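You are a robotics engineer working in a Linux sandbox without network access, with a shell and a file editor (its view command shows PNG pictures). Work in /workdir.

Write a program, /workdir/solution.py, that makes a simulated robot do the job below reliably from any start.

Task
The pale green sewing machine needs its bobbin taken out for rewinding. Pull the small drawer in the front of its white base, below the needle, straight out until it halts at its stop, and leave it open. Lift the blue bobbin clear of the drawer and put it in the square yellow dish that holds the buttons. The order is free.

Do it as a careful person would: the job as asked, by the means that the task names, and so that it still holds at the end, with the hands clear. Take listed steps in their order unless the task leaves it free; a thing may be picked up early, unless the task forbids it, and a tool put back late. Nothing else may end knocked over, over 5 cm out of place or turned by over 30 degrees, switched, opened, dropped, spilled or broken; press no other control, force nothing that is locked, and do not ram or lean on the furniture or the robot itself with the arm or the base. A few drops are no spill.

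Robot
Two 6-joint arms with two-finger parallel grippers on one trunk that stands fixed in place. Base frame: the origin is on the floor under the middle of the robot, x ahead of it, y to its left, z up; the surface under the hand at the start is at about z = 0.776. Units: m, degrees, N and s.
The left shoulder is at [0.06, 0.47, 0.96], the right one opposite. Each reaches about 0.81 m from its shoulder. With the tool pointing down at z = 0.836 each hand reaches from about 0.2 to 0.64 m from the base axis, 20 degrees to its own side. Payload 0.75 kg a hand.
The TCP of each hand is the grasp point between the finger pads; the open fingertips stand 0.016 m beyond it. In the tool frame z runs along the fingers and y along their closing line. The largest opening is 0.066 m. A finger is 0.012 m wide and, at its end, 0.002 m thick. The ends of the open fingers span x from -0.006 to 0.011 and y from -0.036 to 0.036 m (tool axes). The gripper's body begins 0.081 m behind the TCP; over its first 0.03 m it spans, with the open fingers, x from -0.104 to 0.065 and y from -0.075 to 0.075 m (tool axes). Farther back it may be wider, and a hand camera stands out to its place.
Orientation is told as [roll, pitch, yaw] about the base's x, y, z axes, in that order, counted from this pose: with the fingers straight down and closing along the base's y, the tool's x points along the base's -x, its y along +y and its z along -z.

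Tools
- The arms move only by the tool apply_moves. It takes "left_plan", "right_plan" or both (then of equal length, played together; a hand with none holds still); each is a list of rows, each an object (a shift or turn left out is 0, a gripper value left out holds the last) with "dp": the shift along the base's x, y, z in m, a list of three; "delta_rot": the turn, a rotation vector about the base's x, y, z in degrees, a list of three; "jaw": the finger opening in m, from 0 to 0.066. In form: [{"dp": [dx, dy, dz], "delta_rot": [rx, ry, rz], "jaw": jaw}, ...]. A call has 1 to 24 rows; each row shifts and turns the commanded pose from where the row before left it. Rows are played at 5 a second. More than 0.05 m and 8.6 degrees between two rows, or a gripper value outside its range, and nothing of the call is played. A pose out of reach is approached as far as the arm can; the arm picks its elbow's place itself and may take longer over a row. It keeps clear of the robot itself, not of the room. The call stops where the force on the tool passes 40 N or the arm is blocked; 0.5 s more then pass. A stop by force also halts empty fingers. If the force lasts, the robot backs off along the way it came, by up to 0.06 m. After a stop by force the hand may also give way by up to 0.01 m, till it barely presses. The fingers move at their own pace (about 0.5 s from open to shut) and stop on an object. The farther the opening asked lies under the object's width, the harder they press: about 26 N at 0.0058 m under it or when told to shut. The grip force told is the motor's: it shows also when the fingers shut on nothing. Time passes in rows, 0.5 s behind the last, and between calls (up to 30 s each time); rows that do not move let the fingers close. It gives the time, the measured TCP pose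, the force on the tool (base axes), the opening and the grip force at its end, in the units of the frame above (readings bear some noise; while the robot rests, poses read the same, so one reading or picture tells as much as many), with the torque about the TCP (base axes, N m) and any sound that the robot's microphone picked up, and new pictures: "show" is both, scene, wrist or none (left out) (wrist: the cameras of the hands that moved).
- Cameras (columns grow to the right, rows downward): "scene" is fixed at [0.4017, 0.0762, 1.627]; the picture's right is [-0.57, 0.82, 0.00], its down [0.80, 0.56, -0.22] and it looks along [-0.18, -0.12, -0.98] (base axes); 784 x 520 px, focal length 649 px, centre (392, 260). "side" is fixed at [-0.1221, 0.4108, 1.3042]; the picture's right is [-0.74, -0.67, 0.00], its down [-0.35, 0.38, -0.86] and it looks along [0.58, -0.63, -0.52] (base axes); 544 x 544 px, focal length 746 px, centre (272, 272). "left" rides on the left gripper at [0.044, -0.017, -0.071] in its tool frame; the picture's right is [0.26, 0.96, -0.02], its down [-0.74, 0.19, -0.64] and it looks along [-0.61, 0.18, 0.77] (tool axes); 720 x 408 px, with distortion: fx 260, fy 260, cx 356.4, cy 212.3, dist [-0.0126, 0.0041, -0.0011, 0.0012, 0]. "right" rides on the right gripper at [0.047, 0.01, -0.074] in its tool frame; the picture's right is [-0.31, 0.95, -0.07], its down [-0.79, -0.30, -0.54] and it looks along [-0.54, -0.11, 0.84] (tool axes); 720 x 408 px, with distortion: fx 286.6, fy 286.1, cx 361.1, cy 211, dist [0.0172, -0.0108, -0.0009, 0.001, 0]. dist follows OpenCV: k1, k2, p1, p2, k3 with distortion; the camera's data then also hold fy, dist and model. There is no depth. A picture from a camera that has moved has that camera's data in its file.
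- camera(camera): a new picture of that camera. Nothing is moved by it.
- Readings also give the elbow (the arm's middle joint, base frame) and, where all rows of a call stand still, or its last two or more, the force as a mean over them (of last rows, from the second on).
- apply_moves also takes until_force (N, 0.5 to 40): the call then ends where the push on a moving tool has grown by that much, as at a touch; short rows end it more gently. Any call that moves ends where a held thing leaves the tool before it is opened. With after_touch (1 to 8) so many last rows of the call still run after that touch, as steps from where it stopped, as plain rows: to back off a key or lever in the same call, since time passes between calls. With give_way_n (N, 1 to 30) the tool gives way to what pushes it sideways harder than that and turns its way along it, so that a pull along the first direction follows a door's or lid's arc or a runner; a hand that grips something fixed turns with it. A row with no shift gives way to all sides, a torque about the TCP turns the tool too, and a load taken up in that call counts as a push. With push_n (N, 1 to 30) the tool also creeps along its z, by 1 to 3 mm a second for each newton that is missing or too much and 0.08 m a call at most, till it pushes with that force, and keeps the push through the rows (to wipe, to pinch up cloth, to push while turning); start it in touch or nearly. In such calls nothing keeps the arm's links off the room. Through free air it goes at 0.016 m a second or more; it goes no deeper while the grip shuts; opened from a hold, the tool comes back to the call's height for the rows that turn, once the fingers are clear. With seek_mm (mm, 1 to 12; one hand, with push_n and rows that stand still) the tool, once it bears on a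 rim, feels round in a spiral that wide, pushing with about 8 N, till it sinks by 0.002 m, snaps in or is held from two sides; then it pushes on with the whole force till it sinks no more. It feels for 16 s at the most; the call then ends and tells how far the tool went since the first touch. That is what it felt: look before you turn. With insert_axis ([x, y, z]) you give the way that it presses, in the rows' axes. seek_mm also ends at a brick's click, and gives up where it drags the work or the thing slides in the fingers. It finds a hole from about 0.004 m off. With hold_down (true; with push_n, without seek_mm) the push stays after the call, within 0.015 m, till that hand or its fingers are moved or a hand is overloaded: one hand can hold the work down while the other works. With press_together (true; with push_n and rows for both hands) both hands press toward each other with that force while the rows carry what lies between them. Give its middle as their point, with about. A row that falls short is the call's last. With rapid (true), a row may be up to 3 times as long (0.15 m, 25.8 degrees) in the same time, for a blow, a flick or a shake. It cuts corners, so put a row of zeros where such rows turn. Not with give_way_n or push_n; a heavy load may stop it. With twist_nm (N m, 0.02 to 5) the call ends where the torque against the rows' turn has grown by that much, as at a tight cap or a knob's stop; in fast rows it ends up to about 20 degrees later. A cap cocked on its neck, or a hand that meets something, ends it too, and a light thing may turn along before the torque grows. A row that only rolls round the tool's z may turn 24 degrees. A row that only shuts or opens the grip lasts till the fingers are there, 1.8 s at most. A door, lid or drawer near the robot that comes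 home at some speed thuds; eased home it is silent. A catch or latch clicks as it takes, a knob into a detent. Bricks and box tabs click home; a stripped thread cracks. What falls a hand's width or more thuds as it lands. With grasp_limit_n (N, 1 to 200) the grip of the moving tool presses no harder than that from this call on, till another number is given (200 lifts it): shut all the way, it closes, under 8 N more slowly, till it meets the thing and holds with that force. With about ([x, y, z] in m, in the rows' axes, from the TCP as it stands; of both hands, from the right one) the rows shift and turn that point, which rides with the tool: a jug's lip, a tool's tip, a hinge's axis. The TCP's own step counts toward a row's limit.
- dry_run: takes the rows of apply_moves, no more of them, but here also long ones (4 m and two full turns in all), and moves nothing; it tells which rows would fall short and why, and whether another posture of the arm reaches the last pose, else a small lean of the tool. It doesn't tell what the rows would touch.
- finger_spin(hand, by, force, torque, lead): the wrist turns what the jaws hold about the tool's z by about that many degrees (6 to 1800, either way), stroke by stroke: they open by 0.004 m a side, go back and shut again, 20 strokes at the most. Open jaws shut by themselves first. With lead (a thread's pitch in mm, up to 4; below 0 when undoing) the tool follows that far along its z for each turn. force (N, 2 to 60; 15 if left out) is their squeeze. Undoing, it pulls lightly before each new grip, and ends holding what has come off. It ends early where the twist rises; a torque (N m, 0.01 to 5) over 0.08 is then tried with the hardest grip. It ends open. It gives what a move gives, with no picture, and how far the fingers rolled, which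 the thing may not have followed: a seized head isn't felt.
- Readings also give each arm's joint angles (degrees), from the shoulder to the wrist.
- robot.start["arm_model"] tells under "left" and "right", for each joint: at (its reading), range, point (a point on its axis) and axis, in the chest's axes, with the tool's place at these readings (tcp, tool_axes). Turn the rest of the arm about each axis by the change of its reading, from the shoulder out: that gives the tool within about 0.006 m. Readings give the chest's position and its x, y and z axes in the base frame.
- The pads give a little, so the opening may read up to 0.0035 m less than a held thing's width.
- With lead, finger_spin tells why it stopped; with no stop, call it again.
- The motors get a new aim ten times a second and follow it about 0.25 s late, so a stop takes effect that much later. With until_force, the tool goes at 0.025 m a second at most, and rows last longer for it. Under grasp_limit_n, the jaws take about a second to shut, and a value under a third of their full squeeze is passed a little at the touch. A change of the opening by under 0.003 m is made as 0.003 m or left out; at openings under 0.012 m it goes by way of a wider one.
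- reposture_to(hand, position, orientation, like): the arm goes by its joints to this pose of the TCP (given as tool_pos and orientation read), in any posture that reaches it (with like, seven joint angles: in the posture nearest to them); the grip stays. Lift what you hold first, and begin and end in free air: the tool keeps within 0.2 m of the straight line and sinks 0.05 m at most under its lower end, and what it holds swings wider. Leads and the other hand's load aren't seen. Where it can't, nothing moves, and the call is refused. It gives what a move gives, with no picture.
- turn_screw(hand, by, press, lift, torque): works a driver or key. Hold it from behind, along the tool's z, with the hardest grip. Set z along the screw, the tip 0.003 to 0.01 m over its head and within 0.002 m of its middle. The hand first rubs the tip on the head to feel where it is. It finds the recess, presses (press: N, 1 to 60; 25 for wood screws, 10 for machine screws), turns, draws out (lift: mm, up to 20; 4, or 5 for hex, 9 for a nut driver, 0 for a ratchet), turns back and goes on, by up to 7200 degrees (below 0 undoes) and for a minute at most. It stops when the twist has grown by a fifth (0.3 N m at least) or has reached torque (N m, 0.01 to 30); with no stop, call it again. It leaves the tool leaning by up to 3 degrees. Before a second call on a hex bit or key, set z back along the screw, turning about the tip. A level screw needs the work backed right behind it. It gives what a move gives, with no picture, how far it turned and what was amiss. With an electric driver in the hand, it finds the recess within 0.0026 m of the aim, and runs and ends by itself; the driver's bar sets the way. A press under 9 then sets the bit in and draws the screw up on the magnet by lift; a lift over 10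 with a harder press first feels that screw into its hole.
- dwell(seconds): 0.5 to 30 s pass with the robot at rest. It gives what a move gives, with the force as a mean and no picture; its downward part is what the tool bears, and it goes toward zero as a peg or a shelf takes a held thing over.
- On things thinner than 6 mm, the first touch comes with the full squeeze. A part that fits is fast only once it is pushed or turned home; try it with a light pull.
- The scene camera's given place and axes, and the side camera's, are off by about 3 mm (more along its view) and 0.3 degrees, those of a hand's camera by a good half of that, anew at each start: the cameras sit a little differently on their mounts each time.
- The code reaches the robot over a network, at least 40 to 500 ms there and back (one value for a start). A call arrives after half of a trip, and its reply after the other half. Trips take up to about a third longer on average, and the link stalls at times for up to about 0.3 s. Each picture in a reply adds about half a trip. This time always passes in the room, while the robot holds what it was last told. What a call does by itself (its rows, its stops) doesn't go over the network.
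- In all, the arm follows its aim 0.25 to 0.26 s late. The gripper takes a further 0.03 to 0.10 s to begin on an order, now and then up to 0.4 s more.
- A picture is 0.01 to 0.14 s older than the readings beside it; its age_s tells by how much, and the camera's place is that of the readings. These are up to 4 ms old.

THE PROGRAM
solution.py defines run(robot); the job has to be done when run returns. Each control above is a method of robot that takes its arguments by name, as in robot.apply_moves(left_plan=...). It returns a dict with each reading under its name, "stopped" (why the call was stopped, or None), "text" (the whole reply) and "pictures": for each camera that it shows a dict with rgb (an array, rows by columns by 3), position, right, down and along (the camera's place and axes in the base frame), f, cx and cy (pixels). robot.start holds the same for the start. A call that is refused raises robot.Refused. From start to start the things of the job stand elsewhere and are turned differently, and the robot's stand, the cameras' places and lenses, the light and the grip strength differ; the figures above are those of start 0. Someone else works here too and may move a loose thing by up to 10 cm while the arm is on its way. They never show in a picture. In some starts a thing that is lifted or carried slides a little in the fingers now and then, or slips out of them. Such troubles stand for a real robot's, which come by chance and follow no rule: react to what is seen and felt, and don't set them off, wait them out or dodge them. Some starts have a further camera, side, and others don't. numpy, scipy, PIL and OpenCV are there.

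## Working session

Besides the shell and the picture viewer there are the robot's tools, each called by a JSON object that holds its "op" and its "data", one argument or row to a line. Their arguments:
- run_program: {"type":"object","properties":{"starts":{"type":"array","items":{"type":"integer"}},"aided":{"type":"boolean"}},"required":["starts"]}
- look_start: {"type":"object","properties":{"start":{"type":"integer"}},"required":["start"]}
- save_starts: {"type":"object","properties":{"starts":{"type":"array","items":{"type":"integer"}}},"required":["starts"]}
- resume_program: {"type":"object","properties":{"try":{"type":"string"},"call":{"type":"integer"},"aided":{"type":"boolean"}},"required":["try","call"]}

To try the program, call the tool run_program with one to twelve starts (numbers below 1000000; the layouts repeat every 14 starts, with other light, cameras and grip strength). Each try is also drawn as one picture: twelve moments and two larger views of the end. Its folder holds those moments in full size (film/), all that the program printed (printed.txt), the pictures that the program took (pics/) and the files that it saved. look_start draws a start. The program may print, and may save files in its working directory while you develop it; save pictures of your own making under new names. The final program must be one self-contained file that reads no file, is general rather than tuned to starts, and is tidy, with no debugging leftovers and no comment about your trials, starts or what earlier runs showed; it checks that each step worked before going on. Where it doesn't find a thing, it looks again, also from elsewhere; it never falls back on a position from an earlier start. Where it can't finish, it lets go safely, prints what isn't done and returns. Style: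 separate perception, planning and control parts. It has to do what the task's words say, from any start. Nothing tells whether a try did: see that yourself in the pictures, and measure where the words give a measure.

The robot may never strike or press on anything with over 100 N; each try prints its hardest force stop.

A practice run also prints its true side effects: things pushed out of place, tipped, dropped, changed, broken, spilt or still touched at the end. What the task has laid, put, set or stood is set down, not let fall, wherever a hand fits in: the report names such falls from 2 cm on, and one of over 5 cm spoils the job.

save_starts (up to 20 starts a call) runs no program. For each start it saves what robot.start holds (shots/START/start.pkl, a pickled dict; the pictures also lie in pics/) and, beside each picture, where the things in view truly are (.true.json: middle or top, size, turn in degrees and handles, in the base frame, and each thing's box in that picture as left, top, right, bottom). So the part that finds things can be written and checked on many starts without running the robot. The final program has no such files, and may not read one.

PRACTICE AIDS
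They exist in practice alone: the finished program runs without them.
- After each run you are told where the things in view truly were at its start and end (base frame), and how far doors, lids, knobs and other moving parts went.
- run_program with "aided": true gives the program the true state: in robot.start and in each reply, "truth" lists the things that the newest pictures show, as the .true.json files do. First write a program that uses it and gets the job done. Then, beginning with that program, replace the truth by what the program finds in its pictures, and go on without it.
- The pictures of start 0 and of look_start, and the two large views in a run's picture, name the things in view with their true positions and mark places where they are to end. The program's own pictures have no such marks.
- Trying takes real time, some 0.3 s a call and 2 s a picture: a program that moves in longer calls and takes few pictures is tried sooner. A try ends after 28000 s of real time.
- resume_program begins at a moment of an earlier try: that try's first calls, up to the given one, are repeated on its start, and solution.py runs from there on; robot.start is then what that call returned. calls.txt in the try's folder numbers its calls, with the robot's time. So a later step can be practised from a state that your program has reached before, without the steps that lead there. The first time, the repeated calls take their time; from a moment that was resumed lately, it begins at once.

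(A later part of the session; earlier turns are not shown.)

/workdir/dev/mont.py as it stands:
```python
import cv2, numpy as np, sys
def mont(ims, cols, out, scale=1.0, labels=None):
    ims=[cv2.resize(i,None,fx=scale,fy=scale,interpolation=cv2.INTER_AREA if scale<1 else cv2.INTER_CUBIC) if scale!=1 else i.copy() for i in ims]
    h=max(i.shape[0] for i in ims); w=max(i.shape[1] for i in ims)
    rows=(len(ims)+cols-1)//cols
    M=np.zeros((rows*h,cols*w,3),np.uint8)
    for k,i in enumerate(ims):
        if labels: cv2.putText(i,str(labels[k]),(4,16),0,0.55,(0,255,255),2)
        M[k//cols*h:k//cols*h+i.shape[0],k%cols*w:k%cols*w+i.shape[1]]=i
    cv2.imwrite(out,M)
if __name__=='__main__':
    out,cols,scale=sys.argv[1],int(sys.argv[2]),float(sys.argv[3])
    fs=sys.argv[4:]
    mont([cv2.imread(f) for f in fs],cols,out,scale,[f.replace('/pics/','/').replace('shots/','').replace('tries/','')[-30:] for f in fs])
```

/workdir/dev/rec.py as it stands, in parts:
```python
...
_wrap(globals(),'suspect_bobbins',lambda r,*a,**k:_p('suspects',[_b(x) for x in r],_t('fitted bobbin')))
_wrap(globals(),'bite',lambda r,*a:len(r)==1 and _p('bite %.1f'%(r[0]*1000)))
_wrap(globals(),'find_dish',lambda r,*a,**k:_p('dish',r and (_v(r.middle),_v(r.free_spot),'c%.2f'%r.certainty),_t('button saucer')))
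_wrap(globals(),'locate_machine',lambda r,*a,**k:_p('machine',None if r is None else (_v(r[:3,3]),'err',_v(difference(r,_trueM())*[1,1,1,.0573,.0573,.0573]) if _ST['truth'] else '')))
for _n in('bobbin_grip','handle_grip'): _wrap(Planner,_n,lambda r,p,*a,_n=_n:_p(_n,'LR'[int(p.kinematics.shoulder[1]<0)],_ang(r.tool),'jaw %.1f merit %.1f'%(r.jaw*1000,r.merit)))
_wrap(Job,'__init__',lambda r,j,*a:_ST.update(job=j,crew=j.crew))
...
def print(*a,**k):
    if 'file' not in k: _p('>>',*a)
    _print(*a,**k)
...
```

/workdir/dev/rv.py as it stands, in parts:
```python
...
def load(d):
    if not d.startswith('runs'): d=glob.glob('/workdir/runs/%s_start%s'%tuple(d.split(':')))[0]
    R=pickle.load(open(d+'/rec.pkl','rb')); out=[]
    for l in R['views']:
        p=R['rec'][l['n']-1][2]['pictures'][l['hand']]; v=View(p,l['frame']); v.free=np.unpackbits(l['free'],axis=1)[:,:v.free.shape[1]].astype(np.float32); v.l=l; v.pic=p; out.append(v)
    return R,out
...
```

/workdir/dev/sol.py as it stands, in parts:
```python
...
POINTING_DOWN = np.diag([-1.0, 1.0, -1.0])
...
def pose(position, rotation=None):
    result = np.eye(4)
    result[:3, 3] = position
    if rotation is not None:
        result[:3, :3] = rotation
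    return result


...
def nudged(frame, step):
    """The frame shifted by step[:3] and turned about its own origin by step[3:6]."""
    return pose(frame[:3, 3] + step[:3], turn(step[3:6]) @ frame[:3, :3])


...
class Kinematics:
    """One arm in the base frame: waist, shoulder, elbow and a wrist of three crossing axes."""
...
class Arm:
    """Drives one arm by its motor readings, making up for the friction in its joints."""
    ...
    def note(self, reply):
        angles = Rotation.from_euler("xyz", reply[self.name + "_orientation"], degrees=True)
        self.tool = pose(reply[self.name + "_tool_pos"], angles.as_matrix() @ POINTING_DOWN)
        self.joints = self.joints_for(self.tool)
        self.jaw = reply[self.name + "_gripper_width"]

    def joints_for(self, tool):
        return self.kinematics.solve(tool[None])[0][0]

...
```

```bash
cd /workdir && cat > dev/lg.sh <<'EOF'
#!/bin/bash
# lg.sh RUN START from to : log lines for calls from..to
awk -v a=$3 -v b=$4 '$1+0>=a && $1+0<=b && $1 ~ /^[0-9]+$/' /workdir/runs/$1_start$2/log.txt | grep -v "handle_grip\|logerr" | sed 's/ tilt 0//; s/-0\.0/0/g; s/ jaw / j/; s/contact/c/; s/bearings True/B/; s/TRUE/T/; s/  */ /g' | cut -c1-140
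EOF
chmod +x dev/lg.sh; dev/lg.sh 011 3 30 75; echo; grep "shut" runs/011_start{0,3,5,7,8,11,13}/log.txt | cut -c10-100
```

```text
 31 go l (-47.9 11.8 80.6) h30 p-20 r-30 miss (-0.9 1.3 -2.5) j66.1 
 32 picture T (-18.6 9.2 21.0)
 32 B q 0.97 ext 55.4 T 55.0 jump (1.7 -0.9 -0.3) (0.5 0.4 1.0)
 32 == fetch_bobbin
 33 go l (-47.9 11.8 80.6) h30 p-20 r-30 miss (-1.1 0.9 -1.3) j66.1 
 34 picture T (-18.6 9.2 21.0)
 34 B q 0.96 ext 55.4 T 55.0 jump (0.3 0.2 -0.1) (0.1 0 0.1)
 34 bobbin (-18.9 9.3 21.0) up c0.82 T (-18.6 9.2 21.0)
 34 bobbin_grip L h172 p-5 r-4 j38.2 merit -10.9
 34 bite 0.0
 34 bite 0.0
 34 bite 0.0
 34 bite 0.0
 34 bite 0.0
 34 bite 0.0
 34 bite 0.0
 34 bite 0.0
 34 bite 0.0
 34 bite 0.0
 34 bite 0.0
 34 bite 0.0
 34 bite 0.0
 34 bite 0.0
 34 bite 0.0
 34 bobbin_grip R None j26.2 merit -inf
 34 bobbin_grip L h172 p-5 r-4 j38.2 merit -10.9
 37 go l (-33.9 9.3 72.6) h172 p-5 r-4 miss (1.5 0.5 2.0) j38.0 
 38 go l (-18.9 9.3 72.6) h172 p-5 r-4 miss (-1.2 0.2 -0.5) j38.0 
 39 picture T (-18.6 9.2 21.0)
 39 B q 0.78 ext 55.2 T 55.0 jump (1.2 -0.2 0.5) (-0.1 -1.4 -0.5)
 39 bobbin (-17.6 9.4 21.0) up c0.87 T (-18.6 9.2 21.0)
 40 go l (-17.6 9.4 51.6) h172 p-5 r-4 miss (1.7 0.6 1.0) j38.0 
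 41 go l (-17.6 9.4 51.6) h172 p-5 r-4 miss (-0.2 0.0 -0.9) j38.0 
 42 picture T (-18.6 9.2 21.0)
 42 B q 0.66 ext 55.2 T 55.0 jump (0.4 0.1 -0.2) (-0.2 0 -0.2)
 42 bobbin (-17.9 9.5 21.0) up c0.65 T (-18.6 9.2 21.0)
 43 go l (-17.9 9.5 39.6) h172 p-5 r-4 miss (0.2 0.5 0.1) j38.0 
 44 picture T (-18.6 9.2 21.0)
 44 B q 0.67 ext 55.2 T 55.0 jump (0.2 -0.3 0.1) (-0.1 0.0 -0.1)
 44 bobbin (-17.9 9.3 21.0) up c0.52 T (-18.6 9.2 21.0)
 45 go l (-17.9 9.3 27.6) h172 p-5 r-4 miss (0 0.3 -0.8) j38.2 c
 46 picture T (-18.6 9.2 21.0)
 47 shut (7,) -> 24.1 5.0 (-17.9 15.8 26.5)
 47 >> Setback: the fingers missed the bobbin
 49 open_by (0.007,) -> 31.1 0.0 (-17.6 15.8 26.5)
 50 go l (-17.6 15.8 72.3) h173 p-5 r-5 miss (1.1 0.7 3.1) j31.1 c
 51 == fetch_bobbin
 52 go l (-21.2 23.0 81.7) h180 p-30 r15 miss (-0.1 2.2 2.5) j66.1 
 53 picture T (-18.9 14.2 21.0)
 53 B q 0.77 ext 55.0 T 55.0 jump (-1.0 2.1 -3.0) (-0.1 1.7 0.2)
 53 bobbin (-18.1 14.2 21.0) up c0.76 T (-18.9 14.2 21.0)
 53 bobbin_grip L h180 p-5 r0 j38.2 merit -10.1
 53 bite 0.0
 53 bite 0.0
 53 bite 0.0
 53 bite 0.0
 53 bite 0.0
 53 bite 0.0
 53 bite 0.0
 53 bite 0.0
 53 bite 0.0
 53 bite 0.0
 53 bite 0.0
 53 bite 0.0
 53 bite 0.0
 53 bite 0.0
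 53 bite 0.0
 53 bobbin_grip R None j26.2 merit -inf
 53 bobbin_grip L h180 p-5 r0 j38.2 merit -10.1
 54 go l (-18.1 14.2 73.6) h180 p-5 r0 miss (0.2 0.4 0.5) j39.4 
 55 picture T (-18.9 14.2 21.0)
 55 B q 0.77 ext 55.2 T 55.0 jump (1.6 -0.9 -0.1) (0.0 -1.0 0.3)
 55 bobbin (-17.6 14.1 21.0) up c0.82 T (-18.9 14.2 21.0)
 56 go l (-17.6 14.1 52.6) h180 p-5 r0 miss (0.0 0.0 -2.3) j39.4 
 57 go l (-17.6 14.1 52.6) h180 p-5 r0 miss (0.1 0.4 0) j39.4 
 58 picture T (-18.9 14.2 21.0)
 58 B q 0.75 ext 55.3 T 55.0 jump (0.2 -0.2 0.6) (0.1 -0.3 -0.2)
 58 bobbin (-17.6 13.9 21.0) up c0.71 T (-18.9 14.2 21.0)
 59 go l (-17.6 13.9 40.6) h180 p-5 r0 miss (-1.6 -0.5 -0.9) j39.4 
 60 go l (-17.6 13.9 40.6) h180 p-5 r0 miss (1.0 0.2 1.1) j39.4 
 61 go l (-17.6 13.9 40.6) h180 p-5 r0 miss (-0.1 0.4 -0.1) j39.4 
 62 picture T (-18.9 14.2 21.0)
 62 B q 0.77 ext 55.3 T 55.0 jump (0 -0.4 -0.4) (0.0 0.1 -0.1)
 62 bobbin (-17.6 14.1 21.0) up c0.58 T (-18.9 14.2 21.0)
 63 go l (-17.6 14.1 28.6) h180 p-5 r0 miss (0.0 -0.3 0.4) j39.4 c
 64 picture T (-18.9 14.2 21.0)
 65 shut (7,) -> 23.0 7.5 (-17.8 15.6 28.0)
 65 >> Setback: the fingers missed the bobbin
 67 open_by (0.007,) -> 30.1 0.1 (-17.4 15.8 28.4)
 68 go l (-17.4 15.8 70.9) h-180 p-5 r-0 miss (-0.6 0.9 -0.9) j30.1 c
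 69 == fetch_bobbin
 70 go l (-17.4 25.4 80.2) h-165 p-20 r15 miss (-0.3 -1.0 0.4) j66.1 
 71 picture T (-18.9 14.2 21.0)
 71 B q 0.84 ext 55.5 T 55.0 jump (-0.9 2.2 -0.3) (-0.1 0.7 0.1)
 71 bobbin (-18.3 14.7 21.0) up c0.72 T (-18.9 14.2 21.0)
 71 bobbin_grip L h180 p-5 r0 j38.2 merit -10.1
 71 bite 0.0
 71 bite 0.0
 71 bite 0.0
 71 bite 0.0
 71 bite 0.0
 71 bite 0.0
 71 bite 0.0
 71 bite 0.0
 71 bite 0.0
 71 bite 0.0
 71 bite 0.0
 71 bite 0.0
 71 bite 0.0
 71 bite 0.0
 71 bite 0.0
 71 bobbin_grip R None j26.2 merit -inf
 71 bobbin_grip L h180 p-5 r0 j38.2 merit -10.1
 72 go l (-18.3 14.7 73.6) h180 p-5 r0 miss (0.4 -0.3 -0.2) j39.2 
 73 picture T (-18.9 14.2 21.0)
 73 B q 0.77 ext 55.3 T 55.0 jump (0.9 -1.5 -0.5) (0.0 -0.7 0.2)
 73 bobbin (-18.0 14.0 21.0) up c0.83 T (-18.9 14.2 21.0)
 74 go l (-18.0 14.0 52.6) h180 p-5 r0 miss (1.0 0.8 0.7) j39.2 
 75 go l (-18.0 14.0 52.6) h180 p-5 r0 miss (-0.4 -0.8 -1.0) j39.2 

start0/log.txt: 19   shut () -> 44.3 25.8 (-16.7 -0.1 21.8)
start0/log.txt: 49   shut (7,) -> 22.9 7.6 (-24.1 16.0 30.3)
start0/log.txt: 66   shut () -> 44.3 26.4 (-69.4 -0.1 22.2)
start0/log.txt: 89   shut () -> 44.3 25.8 (-70.0 -0.1 21.1)
start0/log.txt:119   shut (7,) -> 25.2 6.5 (-25.2 16.9 26.6)
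start0/log.txt:135   shut (7,) -> 24.8 5.4 (-25.1 16.6 26.8)
start0/log.txt:152   shut () -> 44.3 26.1 (-70.1 -0.2 22.5)
start0/log.txt:174   shut () -> 44.3 25.6 (-70.7 -0.4 22.7)
start0/log.txt:202   shut (7,) -> 19.1 6.8 (-22.9 14.0 31.2)
start0/log.txt:219   shut (7,) -> 19.9 4.5 (-18.4 -1.6 22.6)
start0/log.txt:220   shut () -> 19.1 25.1 (-18.4 -1.6 22.5)
start0/log.txt:255   shut () -> 44.5 26.1 (-68.1 -0.4 23.4)
start0/log.txt:277   shut () -> 44.3 25.3 (-68.3 0.1 22.2)
start3/log.txt: 20   shut () -> 44.3 33.6 (-16.6 0.1 22.1)
start3/log.txt: 47   shut (7,) -> 24.1 5.0 (-17.9 15.8 26.5)
start3/log.txt: 65   shut (7,) -> 23.0 7.5 (-17.8 15.6 28.0)
start3/log.txt: 82   shut (7,) -> 23.0 7.2 (-17.9 16.3 27.9)
start3/log.txt: 99   shut (7,) -> 22.1 6.6 (-18.4 16.4 27.6)
start3/log.txt:114   shut (7,) -> 22.0 8.8 (-17.4 16.8 28.3)
start3/log.txt:131   shut (7,) -> 22.1 6.9 (-18.6 16.3 26.1)
start3/log.txt:151   shut (7,) -> 22.0 8.6 (-16.8 16.9 27.2)
start3/log.txt:166   shut (7,) -> 22.0 6.8 (-17.3 16.4 27.0)
start3/log.txt:185   shut (7,) -> 22.1 7.3 (-18.8 16.8 25.8)
start3/log.txt:202   shut (7,) -> 21.8 7.5 (-18.9 16.4 27.3)
start3/log.txt:218   shut (7,) -> 22.0 9.3 (-18.3 16.3 27.6)
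start3/log.txt:235   shut (7,) -> 22.0 9.1 (-17.7 16.6 27.5)
start3/log.txt:251   shut (7,) -> 22.1 4.9 (-18.3 16.7 26.9)
start3/log.txt:273   shut (7,) -> 22.0 5.2 (-18.4 16.7 27.9)
start5/log.txt: 18   shut () -> 44.4 32.6 (-16.1 -0.6 22.7)
start5/log.txt: 50   shut (7,) -> 20.4 4.3 (-29.7 12.6 28.8)
start5/log.txt: 76   shut () -> 44.3 33.3 (-65.7 -0.5 22.8)
start5/log.txt: 99   shut () -> 5.0 33.0 (-72.9 -0.1 22.3)
start5/log.txt:134   shut (7,) -> 19.1 7.7 (-23.2 0.9 24.3)
start5/log.txt:135   shut () -> 18.6 29.1 (-23.1 0.9 24.4)
start7/log.txt: 17   shut () -> 44.4 33.0 (-16.3 -0.6 22.2)
start7/log.txt: 58   shut (7,) -> 20.4 7.9 (-22.6 -10.0 32.3)
start7/log.txt: 81   shut (7,) -> 20.4 4.7 (-16.9 6.6 24.3)
start7/log.txt: 82   shut () -> 19.6 32.6 (-17.0 6.6 24.3)
start7/log.txt:115   shut (7,) -> 11.5 5.2 (-87.5 -104.3 6.2)
start7/log.txt:116   shut () -> 11.1 32.9 (-87.5 -104.3 6.2)
start8/log.txt: 20   shut () -> 44.4 33.0 (-16.8 -0.4 22.8)
start8/log.txt: 46   shut (7,) -> 20.0 7.7 (-18.1 5.6 25.8)
start8/log.txt: 47   shut () -> 19.2 31.9 (-18.1 5.6 25.8)
start11/log.txt: 17   shut () -> 44.5 23.6 (-16.3 -0.3 22.2)
start11/log.txt: 44   shut (7,) -> 19.3 4.8 (-34.2 3.8 21.9)
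start11/log.txt: 45   shut () -> 18.8 23.8 (-34.4 4.1 21.9)
start13/log.txt: 18   shut () -> 44.5 31.2 (-15.4 0.2 23.2)
start13/log.txt: 54   shut (7,) -> 18.9 8.4 (-13.9 12.4 30.2)
start13/log.txt: 79   shut (7,) -> 19.5 8.5 (-18.4 1.4 22.3)
start13/log.txt: 80   shut () -> 18.6 31.0 (-18.4 1.5 22.3)
start13/log.txt:115   shut () -> 44.5 30.6 (-70.0 -0.4 22.4)
start13/log.txt:135   shut () -> 44.2 30.6 (-70.4 -0.0 22.4)
```

```bash
cd /workdir && sed -i 's/handle_grip\\|logerr/handle_grip\\|logerr\\|bite 0.0/' dev/lg.sh && dev/lg.sh 011 7 50 190 | grep -v "picture"
```

```text
 50 go r (-24.9 -11.7 42.1) h22 p30 r0 miss (1.5 0 -1.6) j25.9 
 51 B q 0.88 ext 55.2 T 55.0 jump (-0.1 0.1 0.2) (0.1 0.0 -0.1)
 51 bobbin (-25.2 -11.8 21.0) up c0.74 T (-24.5 -11.2 21.0)
 52 go r (-25.2 -11.8 41.1) h22 p30 r0 miss (-0.3 1.2 -0.4) j25.9 
 53 go r (-25.2 -11.8 41.1) h22 p30 r0 miss (-0.1 -1.3 -2.3) j25.9 
 54 go r (-25.2 -11.8 41.1) h22 p30 r0 miss (-0.9 -0.9 -2.8) j25.9 
 55 go r (-25.2 -11.8 41.1) h22 p30 r0 miss (-0.8 -1.3 -2.6) j25.9 
 56 go r (-25.2 -11.8 30.1) h22 p30 r0 miss (1.4 1.2 1.9) j25.9 c
 58 shut (7,) -> 20.4 7.9 (-22.6 -10.0 32.3)
 59 go r (-18.3 -4.1 32.8) h23 p31 r0 miss (0.2 0.6 0.2) j20.4 c
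 60 go r (-13.9 1.8 33.3) h23 p31 r0 miss (0.3 0.3 0.4) j20.4 c
 62 open_by (0.007,) -> 27.4 0.1 (-13.1 5.7 42.9)
 63 go r (-13.1 5.7 57.5) h23 p31 r0 miss (1.4 1.9 6.1) j27.4 c
 63 == fetch_bobbin
 64 go r (-51.8 7.6 88.6) h23 p31 r1 miss (-0.4 1.3 -0.4) j65.9 
 65 go r (-56.9 3.7 79.2) h-45 p-10 r30 miss (0.5 -0.2 1.3) j65.9 
 66 B q 1.00 ext 55.2 T 55.0 jump (-2.1 -1.8 -1.5) (-0.3 0.3 0.1)
 66 bobbin (-13.8 6.2 21.0) up c0.61 T (-13.2 7.1 21.0)
 66 bobbin_grip L h15 p35 r0 j26.2 merit -13.6
 66 bobbin_grip R h15 p40 r4 j26.2 merit -15.1
 66 bobbin_grip R h15 p40 r4 j26.2 merit -15.1
 67 go r (-55.3 5.9 78.8) h15 p40 r4 miss (1.5 0.3 -0.2) j27.4 
 68 go r (-15.3 5.9 70.8) h15 p40 r4 miss (0.4 -0.9 -0.7) j27.4 
 69 bearings False q 0.15 ext 55.2 T 55.0 jump (0.0 0.0 0.0) (0.0 0.0 0.0)
 69 bobbin (-17.8 2.6 21.0) up c0.78 T (-13.2 7.1 21.0)
 70 go r (-19.3 2.3 49.8) h15 p40 r4 miss (0 -0.8 -1.9) j27.4 
 71 go r (-19.3 2.3 49.8) h15 p40 r4 miss (0.1 -0.7 -2.0) j27.4 
 72 go r (-19.3 2.3 49.8) h15 p40 r4 miss (-0.8 1.4 0.5) j27.4 
 73 go r (-19.3 2.3 49.8) h15 p40 r4 miss (0 0.7 1.3) j27.4 
 74 B q 0.92 ext 55.2 T 55.0 jump (1.7 2.8 1.7) (0.5 -0.3 0)
 74 bobbin (-14.6 6.2 21.0) up c0.67 T (-13.2 7.1 21.0)
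 75 go r (-16.1 5.8 37.8) h15 p40 r4 miss (2.0 -0.4 1.2) j27.4 
 76 go r (-16.1 5.8 37.8) h15 p40 r4 miss (0.1 -0.5 -2.5) j27.4 
 77 go r (-16.1 5.8 37.8) h15 p40 r4 miss (0.2 -0.1 -1.2) j27.4 
 78 B q 0.87 ext 55.5 T 55.0 jump (-0.1 -0.3 -0.1) (-0.1 0.0 -0.1)
 78 bobbin (-15.3 6.3 21.0) up c0.45 T (-13.2 7.1 21.0)
 79 go r (-16.6 5.9 25.8) h15 p40 r4 miss (-1.0 0.1 -0.9) j27.4 c
 81 shut (7,) -> 20.4 4.7 (-16.9 6.6 24.3)
 81 bite 7.5
 82 shut () -> 19.6 32.6 (-17.0 6.6 24.3)
 83 go r (-17.5 6.6 38.3) h15 p40 r4 miss (-0.5 0.7 1.9) j18.5 c
 84 go r (-17.5 6.6 49.1) h15 p40 r4 miss (0 0.4 0) j18.5 
 84 == deliver_bobbin
 85 !! STOPPED stopped in row 9 (right hand): the held thing left the tool; the commanded pose is now the measured one
 85 !! TEXT ['stopped in row 9 (right hand): the held thing left the tool; the commanded pose is now the measured one']
 85 >> Setback: stopped in row 9 (right hand): the held thing left the tool; the commanded pose is now the measured one
 87 open_by (0.007,) -> 5.9 0.1 (-39.3 -86.7 61.2)
 88 go r (-39.3 -86.7 72.8) h6 p42 r3 miss (5.1 6.5 22.4) j5.9 c
 89 == fetch_bobbin
 90 go r (-99.9 -89.3 69.9) h15 p10 r0 miss (2.5 2.2 2.7) j65.9 
 91 bearings False q 0.35 ext 55.5 T 55.0 jump (0.0 0.0 0.0) (0.0 0.0 0.0)
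 91 dish ('(-87.7 -248.2 -0.1)', '(-87.7 -248.2 3.4)', 'c0.48') T (-84.7 -250.7 11.0)
 91 bobbin (-88.8 -104.8 9.6) (0.1 1.0 0.0) c0.48 T (-86.1 -107.2 10.0) tilt 90
 91 bobbin None T (-86.1 -107.2 10.0) tilt 90
 91 suspects ['(-88.8 -104.8 9.6) (0.1 1.0 0.0) c0.48'] T (-86.1 -107.2 10.0) tilt 90
 92 go r (-89.0 -88.5 61.9) h-60 p-20 r0 miss (-0.8 -1.9 -2.0) j65.9 
 93 bearings False q 0.17 ext 55.5 T 55.0 jump (0.0 0.0 0.0) (0.0 0.0 0.0)
 93 dish ('(-84.1 -247.4 0)', '(-84.1 -247.4 3.5)', 'c0.33') T (-84.7 -250.7 11.0)
 93 bobbin (-86.3 -101.8 9.6) (-0.8 0.5 0.0) c0.84 T (-86.1 -107.2 10.0) tilt 90
 93 bobbin_grip L h-22 p35 r-4 j38.2 merit -10.2
 93 bobbin_grip R h-113 p-5 r0 j30.6 merit -0.5
 93 bobbin_grip R h-113 p-5 r0 j30.6 merit -0.5
 94 go r (-86.3 -101.8 51.6) h-113 p-5 r0 miss (0.7 -0.6 5.6) j31.1 
 95 bearings False q 0.00 ext 55.5 T 55.0 jump (0.0 0.0 0.0) (0.0 0.0 0.0)
 95 bobbin (-87.8 -102.8 9.6) (-0.8 0.6 0.0) c0.90 T (-86.1 -107.2 10.0) tilt 90
 96 go r (-87.8 -102.8 30.6) h-113 p-5 r0 miss (-0.6 -0.5 0.3) j31.1 
 97 bearings False q 0.00 ext 55.5 T 55.0 jump (0.0 0.0 0.0) (0.0 0.0 0.0)
 97 bobbin (-88.3 -102.3 9.6) (-0.8 0.6 0.0) c0.86 T (-86.1 -107.2 10.0) tilt 90
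 98 go r (-88.3 -102.3 18.6) h-113 p-5 r0 miss (-1.0 -0.8 2.2) j31.1 
 99 go r (-88.3 -102.3 18.6) h-113 p-5 r0 miss (0.6 0.9 0.3) j31.1 
100 go r (-88.3 -102.3 18.6) h-113 p-5 r0 miss (0.3 1.4 5.4) j31.1 
101 go r (-88.3 -102.3 18.6) h-113 p-5 r0 miss (-0.1 -0.5 -0.5) j31.1 
102 bearings False q 0.00 ext 55.5 T 55.0 jump (0.0 0.0 0.0) (0.0 0.0 0.0)
102 bobbin (-88.3 -102.8 9.6) (-0.8 0.6 0.0) c0.83 T (-86.1 -107.2 10.0) tilt 90
103 go r (-88.3 -102.8 13.6) h-113 p-5 r0 miss (-0.1 -0.3 -1.1) j31.1 c
104 urge (0 0 -2.5) -> (-88.5 -102.8 10.2) (-4.4 -4.5 4.6)
105 urge (0 0 -2.5) -> (-87.6 -102.1 9.1) (2.0 2.5 4.5)
106 urge (0 0 -2.5) -> (-87.6 -102.0 6.7) (0.6 1.3 5.1)
107 urge (0 0 -2.5) -> (-87.5 -101.9 6.6) (1.6 1.2 8.9)
108 urge (0 0 -2.5) -> (-87.3 -101.8 6.5) (5.6 6.6 14.5)
110 bearings False q 0.00 ext 55.5 T 55.0 jump (0.0 0.0 0.0) (0.0 0.0 0.0)
110 bobbin (-88.3 -103.8 9.6) (-0.8 0.6 0.0) c0.83 T (-86.1 -107.2 10.0) tilt 90
111 go r (-88.3 -103.8 11.6) h-113 p-5 r0 miss (-0.4 1.8 1.1) j31.1 
112 go r (-88.3 -103.8 11.6) h-113 p-5 r0 miss (-0.9 0.4 0.2) j31.1 
113 go r (-88.3 -103.8 6.6) h-113 p-5 r0 miss (0.9 -0.2 0.5) j31.1 c
115 shut (7,) -> 11.5 5.2 (-87.5 -104.3 6.2)
115 bite 11.6
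116 shut () -> 11.1 32.9 (-87.5 -104.3 6.2)
117 go r (-87.5 -104.3 20.2) h-112 p-5 r0 miss (0 -0.3 0.4) j11.1 c
118 go r (-87.5 -104.3 46.2) h-112 p-5 r0 miss (0.4 0.2 1.6) j11.1 
118 == deliver_bobbin
119 go r (-84.1 -247.5 46.2) h-112 p-5 r1 miss (0.9 2.1 5.3) j11.1 
120 dish ('(-86.3 -245.7 1.0)', '(-86.3 -245.7 4.5)', 'c0.38') T (-84.7 -250.7 11.0)
121 go r (-85.4 -246.4 34.7) h-112 p-5 r1 miss (1.0 0.5 2.0) j11.1 
122 go r (-85.4 -246.4 16.7) h-112 p-5 r1 miss (0.7 -0.5 0.2) j11.1 c
123 urge (0 0 -2.5) -> (-84.4 -247.0 15.3) (1.4 2.1 4.8)
124 urge (0 0 -2.5) -> (-84.6 -246.7 12.8) (3.0 1.8 5.1)
125 urge (0 0 -2.5) -> (-84.6 -246.9 10.6) (-0.5 0.9 6.6)
126 urge (0 0 -2.5) -> (-84.2 -246.6 10.5) (-2.9 -1.6 9.1)
127 urge (0 0 -2.5) -> (-83.1 -245.8 10.3) (2.8 2.1 15.0)
130 open_by (0.007,) -> 18.1 0.0 (-82.0 -245.2 10.9)
131 go r (-82.0 -245.2 56.1) h-113 p-6 r1 miss (0.0 -0.2 2.0) j18.1 c
131 == fetch_bobbin
132 go r (-67.4 -212.6 62.2) h-105 p-0 r0 miss (0.4 -0.2 -1.3) j65.9 
133 bearings False q 0.00 ext 55.5 T 55.0 jump (0.0 0.0 0.0) (0.0 0.0 0.0)
133 dish ('(-84.7 -244.4 -0.4)', '(-86.5 -223.4 3.1)', 'c0.76') T (-82.6 -248.8 11.0)
133 bobbin None T (-79.5 -248.0 14.0) tilt 90
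134 go r (-107.1 -212.8 61.0) h-105 p0 r0 miss (1.4 1.1 1.3) j65.9 
138 go r (-86.6 -244.2 62.2) h-165 p-0 r0 miss (-0.5 -1.7 1.5) j65.9 
139 go r (-46.6 -244.2 62.2) h-165 p-0 r0 miss (-1.4 1.2 0.6) j65.9 
140 bearings False q 0.00 ext 55.5 T 55.0 jump (0.0 0.0 0.0) (0.0 0.0 0.0)
140 dish ('(-85.7 -244.4 0.2)', '(-67.7 -244.6 3.7)', 'c0.82') T (-82.6 -248.8 11.0)
140 bobbin None T (-79.5 -248.0 14.0) tilt 90
141 go r (-66.5 -277.3 62.2) h135 p-0 r0 miss (1.2 -1.7 1.5) j65.9 
142 bearings False q 0.00 ext 55.5 T 55.0 jump (0.0 0.0 0.0) (0.0 0.0 0.0)
142 dish ('(-85.2 -244.1 1.0)', '(-85.5 -264.1 4.5)', 'c0.76') T (-82.6 -248.8 11.0)
142 bobbin None T (-79.5 -248.0 14.0) tilt 90
143 go r (-70.8 -300.4 73.3) h135 p-0 r-15 miss (0.9 -1.1 3.9) j65.9 
144 bearings False q 0.03 ext 55.5 T 55.0 jump (0.0 0.0 0.0) (0.0 0.0 0.0)
144 dish ('(-84.5 -244.5 0.1)', '(-84.6 -264.5 3.6)', 'c0.88') T (-82.6 -248.8 11.0)
144 bobbin None T (-79.5 -248.0 14.0) tilt 90
144 bobbin None T (-79.5 -248.0 14.0) tilt 90
144 suspects [] T (-79.5 -248.0 14.0) tilt 90
146 bobbin None T (-79.5 -248.0 14.0) tilt 90
146 bobbin None T (-79.5 -248.0 14.0) tilt 90
146 suspects [] T (-79.5 -248.0 14.0) tilt 90
146 bobbin (-192.6 -621.6 9.6) (0.9 0.5 0.0) c0.40 T (-79.5 -248.0 14.0) tilt 90
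146 bobbin None T (-79.5 -248.0 14.0) tilt 90
146 bobbin None T (-79.5 -248.0 14.0) tilt 90
146 suspects ['(-192.6 -621.6 9.6) (0.9 0.5 0.0) c0.40'] T (-79.5 -248.0 14.0) tilt 90
148 go r (-196.6 -637.4 61.9) h105 p-20 r0 miss (1.3 0.0 1.7) j65.9 
149 bearings False q 0.00 ext 55.5 T 55.0 jump (0.0 0.0 0.0) (0.0 0.0 0.0)
149 dish None T (-82.6 -248.8 11.0)
149 bobbin None T (-79.5 -248.0 14.0) tilt 90
151 go r (-98.1 -280.8 73.3) h143 p-29 r-8 miss (0.4 1.3 0.7) j65.9 
152 go r (-30.8 -24.2 83.1) h180 p-40 r-15 miss (-1.2 -0.6 -2.8) j65.9 
153 B q 0.86 ext 55.4 T 55.0 jump (-0.2 -0.7 1.4) (0.1 -0.5 0.1)
153 bobbin None T (-79.5 -248.0 14.0) tilt 90
154 go r (-45.0 11.8 83.7) h-135 p-40 r30 miss (-0.8 -0.1 -2.3) j65.9 
155 B q 0.98 ext 55.3 T 55.0 jump (0.6 0.7 0.0) (0.5 0.1 0.5)
155 bobbin None T (-79.5 -248.0 14.0) tilt 90
156 go r (-25.6 -10.6 87.4) h-150 p-40 r0 miss (-1.5 -2.2 -7.9) j65.9 
157 B q 0.82 ext 55.2 T 55.0 jump (-0.5 -1.2 -0.9) (-0.3 0.2 -0.4)
157 bobbin None T (-79.5 -248.0 14.0) tilt 90
159 go r (-127.8 -183.9 84.3) h35 p24 r18 miss (-1.9 -0.1 0.9) j65.9 
161 go r (-47.9 -303.8 90.0) h-150 p-40 r-30 miss (-1.0 -1.9 1.9) j65.9 
162 bearings False q 0.25 ext 55.2 T 55.0 jump (0.0 0.0 0.0) (0.0 0.0 0.0)
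162 dish ('(-80.9 -246.4 0.4)', '(-70.7 -253.0 3.9)', 'c0.98') T (-82.6 -248.8 11.0)
162 bobbin None T (-79.5 -248.0 14.0) tilt 90
162 bobbin None T (-79.5 -248.0 14.0) tilt 90
162 suspects [] T (-79.5 -248.0 14.0) tilt 90
163 go r (-47.9 -443.8 90.0) h-150 p-40 r-30 miss (0.9 0.2 1.2) j65.9 
164 bearings False q 0.12 ext 55.2 T 55.0 jump (0.0 0.0 0.0) (0.0 0.0 0.0)
164 dish ('(-82.8 -241.0 -1.1)', '(-70.5 -246.5 2.4)', 'c0.74') T (-82.6 -248.8 11.0)
164 bobbin None T (-79.5 -248.0 14.0) tilt 90
164 bobbin None T (-79.5 -248.0 14.0) tilt 90
164 bobbin (-55.7 -449.0 9.6) (0.8 0.6 0.0) c0.67 T (-79.5 -248.0 14.0) tilt 90
164 suspects ['(-55.7 -449.0 9.6) (0.8 0.6 0.0) c0.67'] T (-79.5 -248.0 14.0) tilt 90
165 go r (-44.3 -437.2 61.9) h-105 p-20 r0 miss (-0.1 0.5 1.1) j65.9 
166 bearings False q 0.00 ext 55.2 T 55.0 jump (0.0 0.0 0.0) (0.0 0.0 0.0)
166 dish None T (-82.6 -248.8 11.0)
166 bobbin None T (-79.5 -248.0 14.0) tilt 90
168 go r (-111.9 -37.1 82.7) h-75 p10 r30 miss (-1.2 -1.1 -1.0) j65.9 
169 B q 0.93 ext 55.3 T 55.0 jump (1.8 -0.3 2.3) (-0.5 -0.4 0.1)
169 dish ('(-83.2 -254.9 0.2)', '(-93.4 -249.2 3.7)', 'c0.77') T (-82.6 -248.8 11.0)
169 bobbin None T (-79.5 -248.0 14.0) tilt 90
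169 bobbin None T (-79.5 -248.0 14.0) tilt 90
169 bobbin None T (-79.5 -248.0 14.0) tilt 90
169 bobbin None T (-79.5 -248.0 14.0) tilt 90
169 suspects [] T (-79.5 -248.0 14.0) tilt 90
171 go r (-92.4 -451.8 86.4) h-75 p10 r15 miss (-0.3 1.5 3.9) j65.9 
172 bearings False q 0.00 ext 55.3 T 55.0 jump (0.0 0.0 0.0) (0.0 0.0 0.0)
172 dish None T (-82.6 -248.8 11.0)
172 suspects [] T (-79.5 -248.0 14.0) tilt 90
174 go r (26.0 -427.6 86.4) h-30 p10 r15 miss (-0.4 -0.4 0.9) j65.9 
175 bearings False q 0.00 ext 55.3 T 55.0 jump (0.0 0.0 0.0) (0.0 0.0 0.0)
175 dish None T (-82.6 -248.8 11.0)
175 suspects [] T (-79.5 -248.0 14.0) tilt 90
176 go r (-98.0 -226.1 85.0) h-15 p11 r22 miss (-0.2 -1.2 1.7) j65.9 
178 go r (-141.6 75.9 82.7) h-0 p10 r30 miss (-0.7 -0.6 -2.6) j65.9 
179 B q 0.65 ext 55.5 T 55.0 jump (-3.8 -1.0 -1.9) (-0.8 1.2 0)
179 dish None T (-82.6 -248.8 11.0)
179 suspects [] T (-79.5 -248.0 14.0) tilt 90
180 go r (-146.2 74.3 87.3) h-1 p8 r29 miss (0.0 -1.1 -5.7) j65.9 c
181 urge (-36.9 0.0 130.2) -> (-178.4 80.2 238.8) (-7.2 -19.2 -5.2)
184 go l (-125.5 0.3 113.4) h-15 p-10 r0 miss (3.6 -2.2 -2.5) j65.9 
185 B q 1.00 ext 54.9 T 55.0 jump (-2.9 -2.4 -0.5) (-1.1 0.5 0.4)
186 go l (-68.5 76.7 95.5) h-14 p0 r-2 miss (3.4 -2.7 -1.0) j65.9 
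187 go l (17.9 207.7 80.5) h-15 p10 r0 miss (1.5 -1.2 1.2) j65.9 
188 bearings False q 0.00 ext 54.9 T 55.0 jump (0.0 0.0 0.0) (0.0 0.0 0.0)
188 dish None T (-82.6 -248.8 11.0)
188 suspects [] T (-79.5 -248.0 14.0) tilt 90
189 go l (-142.1 267.7 80.5) h-15 p10 r0 miss (2.8 -2.2 2.3) j65.9 
190 bearings False q 0.00 ext 54.9 T 55.0 jump (0.0 0.0 0.0) (0.0 0.0 0.0)
190 dish None T (-82.6 -248.8 11.0)
190 bobbin None T (-79.5 -248.0 14.0) tilt 90
190 bobbin None T (-79.5 -248.0 14.0) tilt 90
190 bobbin (-71.5 292.0 9.6) (-0.3 1.0 0.0) c0.42 T (-79.5 -248.0 14.0) tilt 90
190 bobbin None T (-79.5 -248.0 14.0) tilt 90
190 bobbin None T (-79.5 -248.0 14.0) tilt 90
190 suspects ['(-71.5 292.0 9.6) (-0.3 1.0 0.0) c0.42'] T (-79.5 -248.0 14.0) tilt 90
190 >> Setback: the bobbin was not found
```

```bash
cd /workdir && grep -n "held up\|MOVED\|STOPPED" runs/011_start7/log.txt | cut -c1-150; n=$(grep -m1 "held up" runs/011_start7/log.txt | awk '{print $1}'); dev/lg.sh 011 7 $((n-6)) $((n+16)) | grep -v "picture\|dish\|bearings"; tail -1 runs/011_start7/log.txt
```

```text
130: 85 !! STOPPED stopped in row 9 (right hand): the held thing left the tool; the commanded pose is now the measured one
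392:225 !! MOVED thread spool [0.449, -0.359, 0.804] [0.454, -0.364, 0.806]
393:225 >> Setback: the hand was held up
394:227 !! MOVED thread spool [0.454, -0.365, 0.807] [0.453, -0.357, 0.804]
449:238 !! MOVED thread spool [0.454, -0.36, 0.805] [0.468, -0.361, 0.804]
450:238 >> Setback: the hand was held up
501:249 !! MOVED thread spool [0.468, -0.36, 0.804] [0.473, -0.367, 0.804]
506:251 !! MOVED thread spool [0.473, -0.367, 0.804] [0.491, -0.371, 0.804]
507:251 >> Setback: the hand was held up
558:263 !! MOVED thread spool [0.492, -0.372, 0.804] [0.499, -0.38, 0.804]
563:265 !! MOVED thread spool [0.499, -0.38, 0.804] [0.515, -0.389, 0.804]
564:265 >> Setback: the hand was held up
615:277 !! MOVED thread spool [0.517, -0.391, 0.804] [0.524, -0.401, 0.804]
620:279 !! MOVED thread spool [0.524, -0.401, 0.804] [0.547, -0.405, 0.804]
621:279 >> Setback: the hand was held up
672:291 !! MOVED thread spool [0.548, -0.407, 0.804] [0.556, -0.417, 0.804]
677:293 !! MOVED thread spool [0.556, -0.417, 0.804] [0.578, -0.422, 0.804]
678:293 >> Setback: the hand was held up
679:295 !! MOVED thread spool [0.58, -0.422, 0.804] [0.582, -0.426, 0.804]
219 B q 1.00 ext 54.8 T 55.0 jump (0.9 -1.9 -1.5) (0.0 -0.1 -0.1)
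220 go r (-141.3 -266.3 86.1) h-14 p-10 r13 miss (3.5 -0.3 0.4) j65.9 
221 go r (-74.8 -409.4 61.9) h-15 p-20 r0 miss (1.6 -1.3 -0.5) j65.9 
222 bobbin (-73.6 -428.8 9.6) (-1.0 0.3 0.0) c0.38 T (-79.5 -248.0 14.0) tilt 90
222 bite 8.5
222 bite 8.5
222 bite 8.5
222 bite 8.5
222 bite 8.5
222 bite 8.5
222 bite 8.1
222 bite 8.1
222 bite 8.1
222 bite 6.6
222 bite 6.6
222 bite 6.6
222 bite 7.1
222 bite 7.1
222 bite 7.1
222 bite 9.5
222 bite 9.5
222 bite 9.5
222 bite 8.7
222 bite 8.7
222 bite 8.7
222 bite 9.9
222 bite 9.9
222 bite 9.9
222 bite 7.8
222 bite 7.8
222 bite 7.8
222 bite 7.8
222 bite 7.8
222 bite 7.8
222 bobbin_grip L None j26.2 merit -inf
222 bobbin_grip R h-8 p-0 r0 j38.2 merit -0.2
222 bobbin_grip R h-8 p-0 r0 j38.2 merit -0.2
223 go r (-73.6 -428.8 51.2) h-8 p-0 r0 miss (3.7 -0.8 1.7) j37.7 
224 bobbin (-73.1 -438.8 9.6) (0.8 0.6 0.0) c0.62 T (-79.5 -248.0 14.0) tilt 90
225 !! MOVED thread spool [0.449, -0.359, 0.804] [0.454, -0.364, 0.806]
225 >> Setback: the hand was held up
227 !! MOVED thread spool [0.454, -0.365, 0.807] [0.453, -0.357, 0.804]
227 open_by (0.007,) -> 45.1 0.0 (-62.9 -442.2 52.3)
228 go r (-62.9 -442.2 71.0) h-8 p3 r1 miss (-0.2 0.3 -0.2) j45.1 c
229 == fetch_bobbin
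230 go r (-126.9 -401.0 69.9) h-15 p10 r0 miss (1.2 -0.3 3.2) j65.9 
231 suspects [] T (-79.5 -248.0 14.0) tilt 90
233 bobbin (-58.1 -419.9 9.6) (-0.8 0.6 0.0) c0.74 T (-79.5 -248.0 14.0) tilt 90
233 bobbin None T (-79.5 -248.0 14.0) tilt 90
233 bobbin None T (-79.5 -248.0 14.0) tilt 90
233 suspects ['(-58.1 -419.9 9.6) (-0.8 0.6 0.0) c0.74'] T (-79.5 -248.0 14.0) tilt 90
234 go r (-69.8 -408.4 61.9) h-15 p-20 r0 miss (0.2 -0.1 1.1) j65.9 
235 bobbin (-69.6 -425.9 9.6) (1.0 -0.1 0.0) c0.37 T (-79.5 -248.0 14.0) tilt 90
235 bite 8.5
235 bite 8.5
235 bite 8.5
235 bite 8.5
235 bite 8.5
235 bite 8.5
235 bite 8.1
235 bite 8.1
235 bite 8.1
235 bite 6.6
235 bite 6.6
235 bite 6.6
235 bite 7.1
235 bite 7.1
235 bite 7.1
235 bite 9.5
235 bite 9.5
235 bite 9.5
235 bite 8.7
235 bite 8.7
235 bite 8.7
235 bite 9.9
235 bite 9.9
235 bite 9.9
235 bite 7.8
235 bite 7.8
235 bite 7.8
235 bite 7.8
235 bite 7.8
235 bite 7.8
235 bobbin_grip L None j26.2 merit -inf
235 bobbin_grip R h-15 p-0 r0 j38.2 merit -0.2
235 bobbin_grip R h-15 p-0 r0 j38.2 merit -0.2
236 go r (-69.6 -425.9 51.2) h-15 p-0 r0 miss (0.6 0.7 2.0) j37.7 
237 bobbin (-61.1 -430.4 9.6) (0.5 0.9 0.0) c0.64 T (-79.5 -248.0 14.0) tilt 90
238 !! MOVED thread spool [0.454, -0.36, 0.805] [0.468, -0.361, 0.804]
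238 >> Setback: the hand was held up
240 open_by (0.007,) -> 45.1 0.1 (-54.6 -425.0 53.1)
241 go r (-54.6 -425.0 71.3) h-15 p3 r1 miss (-0.5 -0.2 -2.6) j45.1 c
679 cpu 345 [[[-0.1, -1.8, -0.7, -0.2, -0.5, 0.1], [0.1, -0.3, 0.2, 0.3, 0.4, 0.1]], [[-0.0, -2.3, -1.0, -0.1, -0.1, -0.4], [0.1, -0.3, -0.0, 0.5, 0.5, 0.2]]]
```

```bash
cd /workdir/dev && cat > lag.py <<'EOF'
"""lag.py RUN:START hand from to : command minus reading per call"""
import sys,pickle,glob; sys.path.insert(0,'/workdir/dev')
from sol import *
np.set_printoptions(suppress=True,precision=2,linewidth=200,floatmode='fixed',sign=' ')
def series(d,h):
    R=pickle.load(open(d+'/rec.pkl','rb'))
    A=Arm.__new__(Arm); A.name=h; A.kinematics=K=Kinematics(R['start'],h); A.note(R['start']); C=None
    for i,(n,k,r) in enumerate(R['rec'],1):
        if isinstance(r,str): continue
        q0=A.joints; A.note(r); path=[]
        if n=='reposture_to' and k['hand']==h: C=pose(k['position'],Rotation.from_euler('xyz',k['orientation'],degrees=True).as_matrix()@POINTING_DOWN)
        elif n=='apply_moves' and h+'_plan' in k and C is not None:
            path=[A.joints_for(C)]
            for row in k[h+'_plan']: C=nudged(C,np.r_[row['dp'],np.radians(row['delta_rot'])]); path.append(A.joints_for(C))
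        else: continue
        if r['stopped']: C=A.tool
        yield i,n,np.degrees(A.joints),np.degrees(A.joints-q0),np.degrees(A.joints_for(C)-A.joints),r,np.degrees(np.array(path)),A
if __name__=='__main__':
    d='/workdir/runs/%s_start%s'%tuple(sys.argv[1].split(':'))
    for i,n,q,dq,lag,r,path,A in series(d,sys.argv[2]):
        if int(sys.argv[3])<=i<=int(sys.argv[4]): print(i,n[0],'q',q[1:3].round(),'dq',dq[:3],'lag',lag,'STOP' if r['stopped'] else '')
EOF
python lag.py 011:7 right 47 103
```

```text
Traceback (most recent call last):
  File "/workdir/dev/lag.py", line 20, in <module>
    for i,n,q,dq,lag,r,path,A in series(d,sys.argv[2]):
                                 ~~~~~~^^^^^^^^^^^^^^^
  File "/workdir/dev/lag.py", line 10, in series
    q0=A.joints; A.note(r); path=[]
                 ~~~~~~^^^
  File "/workdir/dev/sol.py", line 1310, in note
    angles = Rotation.from_euler("xyz", reply[self.name + "_orientation"], degrees=True)
                                        ~~~~~^^^^^^^^^^^^^^^^^^^^^^^^^^^^
KeyError: 'right_orientation'
```

```bash
cd /workdir/dev && sed -i "s/if isinstance(r,str): continue/if isinstance(r,str) or n=='camera': continue/" lag.py && python lag.py 011:7 right 47 103; sed -i "s/_wrap(globals(),'bite',lambda r,\*a:len(r)==1 and/_wrap(globals(),'bite',lambda r,*a:len(r)==1 and _ST['crew'].hand and np.allclose(a[0][0],_ST['crew'].hand.tool) and/; s/lambda r,p,\*a,_n=_n:/lambda r,p,*a,_n=_n,**k:/" rec.py; cd ..; python dev/rv.py 0.7 011:7,91,93,95,133,140,144,222,224,237
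```

```text
47 a q [ 57.00  47.00] dq [-0.13  1.75 -0.50] lag [-0.16  0.08 -1.75  0.41  0.37 -0.76] 
48 a q [ 57.00  46.00] dq [ 0.03  0.81 -1.71] lag [ 0.14 -0.49 -0.54 -0.18 -0.18  0.07] 
49 a q [ 58.00  46.00] dq [ 0.07  0.09  0.32] lag [ 0.08 -3.02 -0.08 -0.54 -0.57  0.20] 
50 a q [ 57.00  46.00] dq [-0.12 -0.13 -0.27] lag [-0.13 -3.10 -0.47 -0.22 -0.23  0.07] 
52 a q [ 57.00  46.00] dq [ 0.20 -0.15  0.33] lag [ 0.06 -3.08  0.03  0.26  0.03 -0.38] 
53 a q [ 57.00  47.00] dq [-0.29 -0.21  0.61] lag [-0.04 -2.93 -0.54 -0.19  0.37 -0.04] 
54 a q [ 57.00  47.00] dq [ 0.29 -0.01  0.25] lag [ 0.06 -0.23 -1.45  0.17  0.70 -0.43] 
55 a q [ 57.00  47.00] dq [-0.08  0.11 -0.35] lag [-0.18 -0.29 -1.50  0.28  0.53 -0.23] 
56 a q [ 58.00  46.00] dq [-0.04  0.96 -0.40] lag [-0.14 -0.38 -0.34  0.10 -0.30 -0.09] 
58 a q [ 58.00  46.00] dq [-0.05  0.03 -0.03] lag [-0.09 -0.41 -0.31  0.17  0.05 -0.02] 
59 a q [ 61.00  40.00] dq [ 0.01  2.95 -6.06] lag [-0.13 -0.76 -0.22 -0.02 -0.32 -0.04] 
60 a q [ 64.00  34.00] dq [-0.04  3.04 -6.19] lag [-0.13 -0.84 -0.01 -0.04 -0.43  0.02] 
61 a q [ 64.00  32.00] dq [-0.02 -0.05 -1.45] lag [ 0.03 -1.57  0.66 -0.20 -0.80  0.21] 
62 a q [ 64.00  32.00] dq [ 0.16  0.29 -0.66] lag [-0.13 -1.87  1.32 -0.37 -1.22  0.28] 
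63 a q [ 64.00  29.00] dq [-0.07 -0.48 -2.92] lag [-0.05 -3.21  0.25 -0.34 -0.24  0.45] 
64 a q [ 54.00  44.00] dq [  3.41 -10.28  15.48] lag [-0.00 -3.25  0.13 -0.00 -0.47 -0.17] 
65 a q [ 47.00  59.00] dq [-7.71 -6.48 14.58] lag [-0.12 -2.79 -0.58  0.20  0.22  0.13] 
67 a q [ 50.00  56.00] dq [ 9.93  3.11 -2.85] lag [ 0.26 -0.61  0.38 -0.73 -0.35  0.16] 
68 a q [ 57.00  46.00] dq [ -3.31   6.26 -10.51] lag [-0.09 -0.49 -0.91  0.16 -0.01 -0.55] 
70 a q [ 56.00  50.00] dq [ 0.14 -0.04  4.44] lag [ 0.19 -3.10  0.05 -0.47 -0.33  0.31] 
71 a q [ 56.00  50.00] dq [ 0.01  0.01  0.05] lag [ 0.18 -3.11  0.02 -0.34 -0.30  0.31] 
72 a q [ 56.00  50.00] dq [ 0.18 -0.17  0.02] lag [ 0.00 -3.02 -0.37  0.46 -0.09 -0.48] 
73 a q [ 56.00  50.00] dq [-0.18 -0.13  0.01] lag [-0.08 -2.88 -0.98  0.08  0.44 -0.30] 
75 a q [ 59.00  48.00] dq [-0.07  2.36 -2.00] lag [-0.10 -0.62 -0.55  0.16 -0.05 -0.22] 
76 a q [ 59.00  48.00] dq [-0.06  0.07  0.28] lag [-0.04 -3.34  0.30 -0.07 -0.46  0.09] 
77 a q [ 58.00  49.00] dq [-0.01 -0.23  0.31] lag [ 0.23 -3.27  0.12 -0.58 -0.18  0.24] 
79 a q [ 59.00  49.00] dq [ 0.26  0.97  0.49] lag [-0.00 -0.50 -0.12  0.05 -0.21 -0.34] 
81 a q [ 60.00  49.00] dq [-0.02  0.16 -0.12] lag [ 0.01 -0.66 -0.00  0.25  0.02 -0.27] 
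82 a q [ 60.00  49.00] dq [ 0.01 -0.01  0.03] lag [ 0.01 -0.65 -0.03  0.26  0.03 -0.29] 
83 a q [ 58.00  49.00] dq [ 0.13 -1.46 -0.27] lag [ 0.05 -3.17 -0.18 -0.06  0.01 -0.07] 
84 a q [ 58.00  48.00] dq [-0.06 -0.48 -0.95] lag [-0.14 -3.63  0.55 -0.42 -0.47  0.53] 
85 a q [ 41.00  81.00] dq [ -1.05 -16.87  32.75] lag [ 0.00  0.00  0.00  0.00  0.00  0.00] STOP
86 a q [ 40.00  81.00] dq [-0.03 -0.54  0.05] lag [ 0.05 -1.43 -0.40 -0.35  0.02  0.34] 
87 a q [ 40.00  81.00] dq [ 0.04 -0.06  0.03] lag [ 0.02 -1.37 -0.43  0.09  0.00 -0.01] 
88 a q [ 38.00  79.00] dq [-0.01 -2.57 -1.53] lag [ 0.03 -2.02  0.36 -0.06 -0.06  0.06] 
89 r q [ 38.00  79.00] dq [-0.02  0.34 -0.06] lag [ 0.02 -0.34  0.06 -0.18  0.03  0.06] 
90 a q [ 42.00  65.00] dq [ -3.34   3.77 -14.03] lag [-0.20 -0.49 -0.43  0.35  0.25 -0.40] 
92 a q [ 46.00  62.00] dq [-10.43   3.94  -2.77] lag [-0.16 -0.27 -0.63  0.38  0.22  0.26] 
94 a q [ 43.00  65.00] dq [ 5.73 -2.42  2.64] lag [ 0.05 -2.70 -0.11  0.07 -0.32 -0.04] 
96 a q [ 45.00  67.00] dq [-0.02  1.87  1.77] lag [-0.18 -0.37 -0.04  0.35 -0.30 -0.22] 
98 a q [ 46.00  67.00] dq [ 0.07  0.71  0.73] lag [ 0.01  0.04 -0.40  0.31 -0.29 -0.03] 
99 a q [ 46.00  67.00] dq [-0.02  0.60 -0.74] lag [-0.12 -0.32 -0.54  0.26 -0.34 -0.14] 
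100 a q [ 45.00  67.00] dq [ 0.02 -0.94  0.79] lag [-0.15 -2.61 -0.46  0.09  0.20 -0.21] 
101 a q [ 46.00  67.00] dq [-0.02  0.89 -0.57] lag [-0.16 -0.33 -0.62 -0.08 -0.06 -0.20] 
103 a q [ 47.00  67.00] dq [-0.02  0.46  0.28] lag [-0.18 -0.45 -0.11  0.39 -0.40 -0.22] 
```

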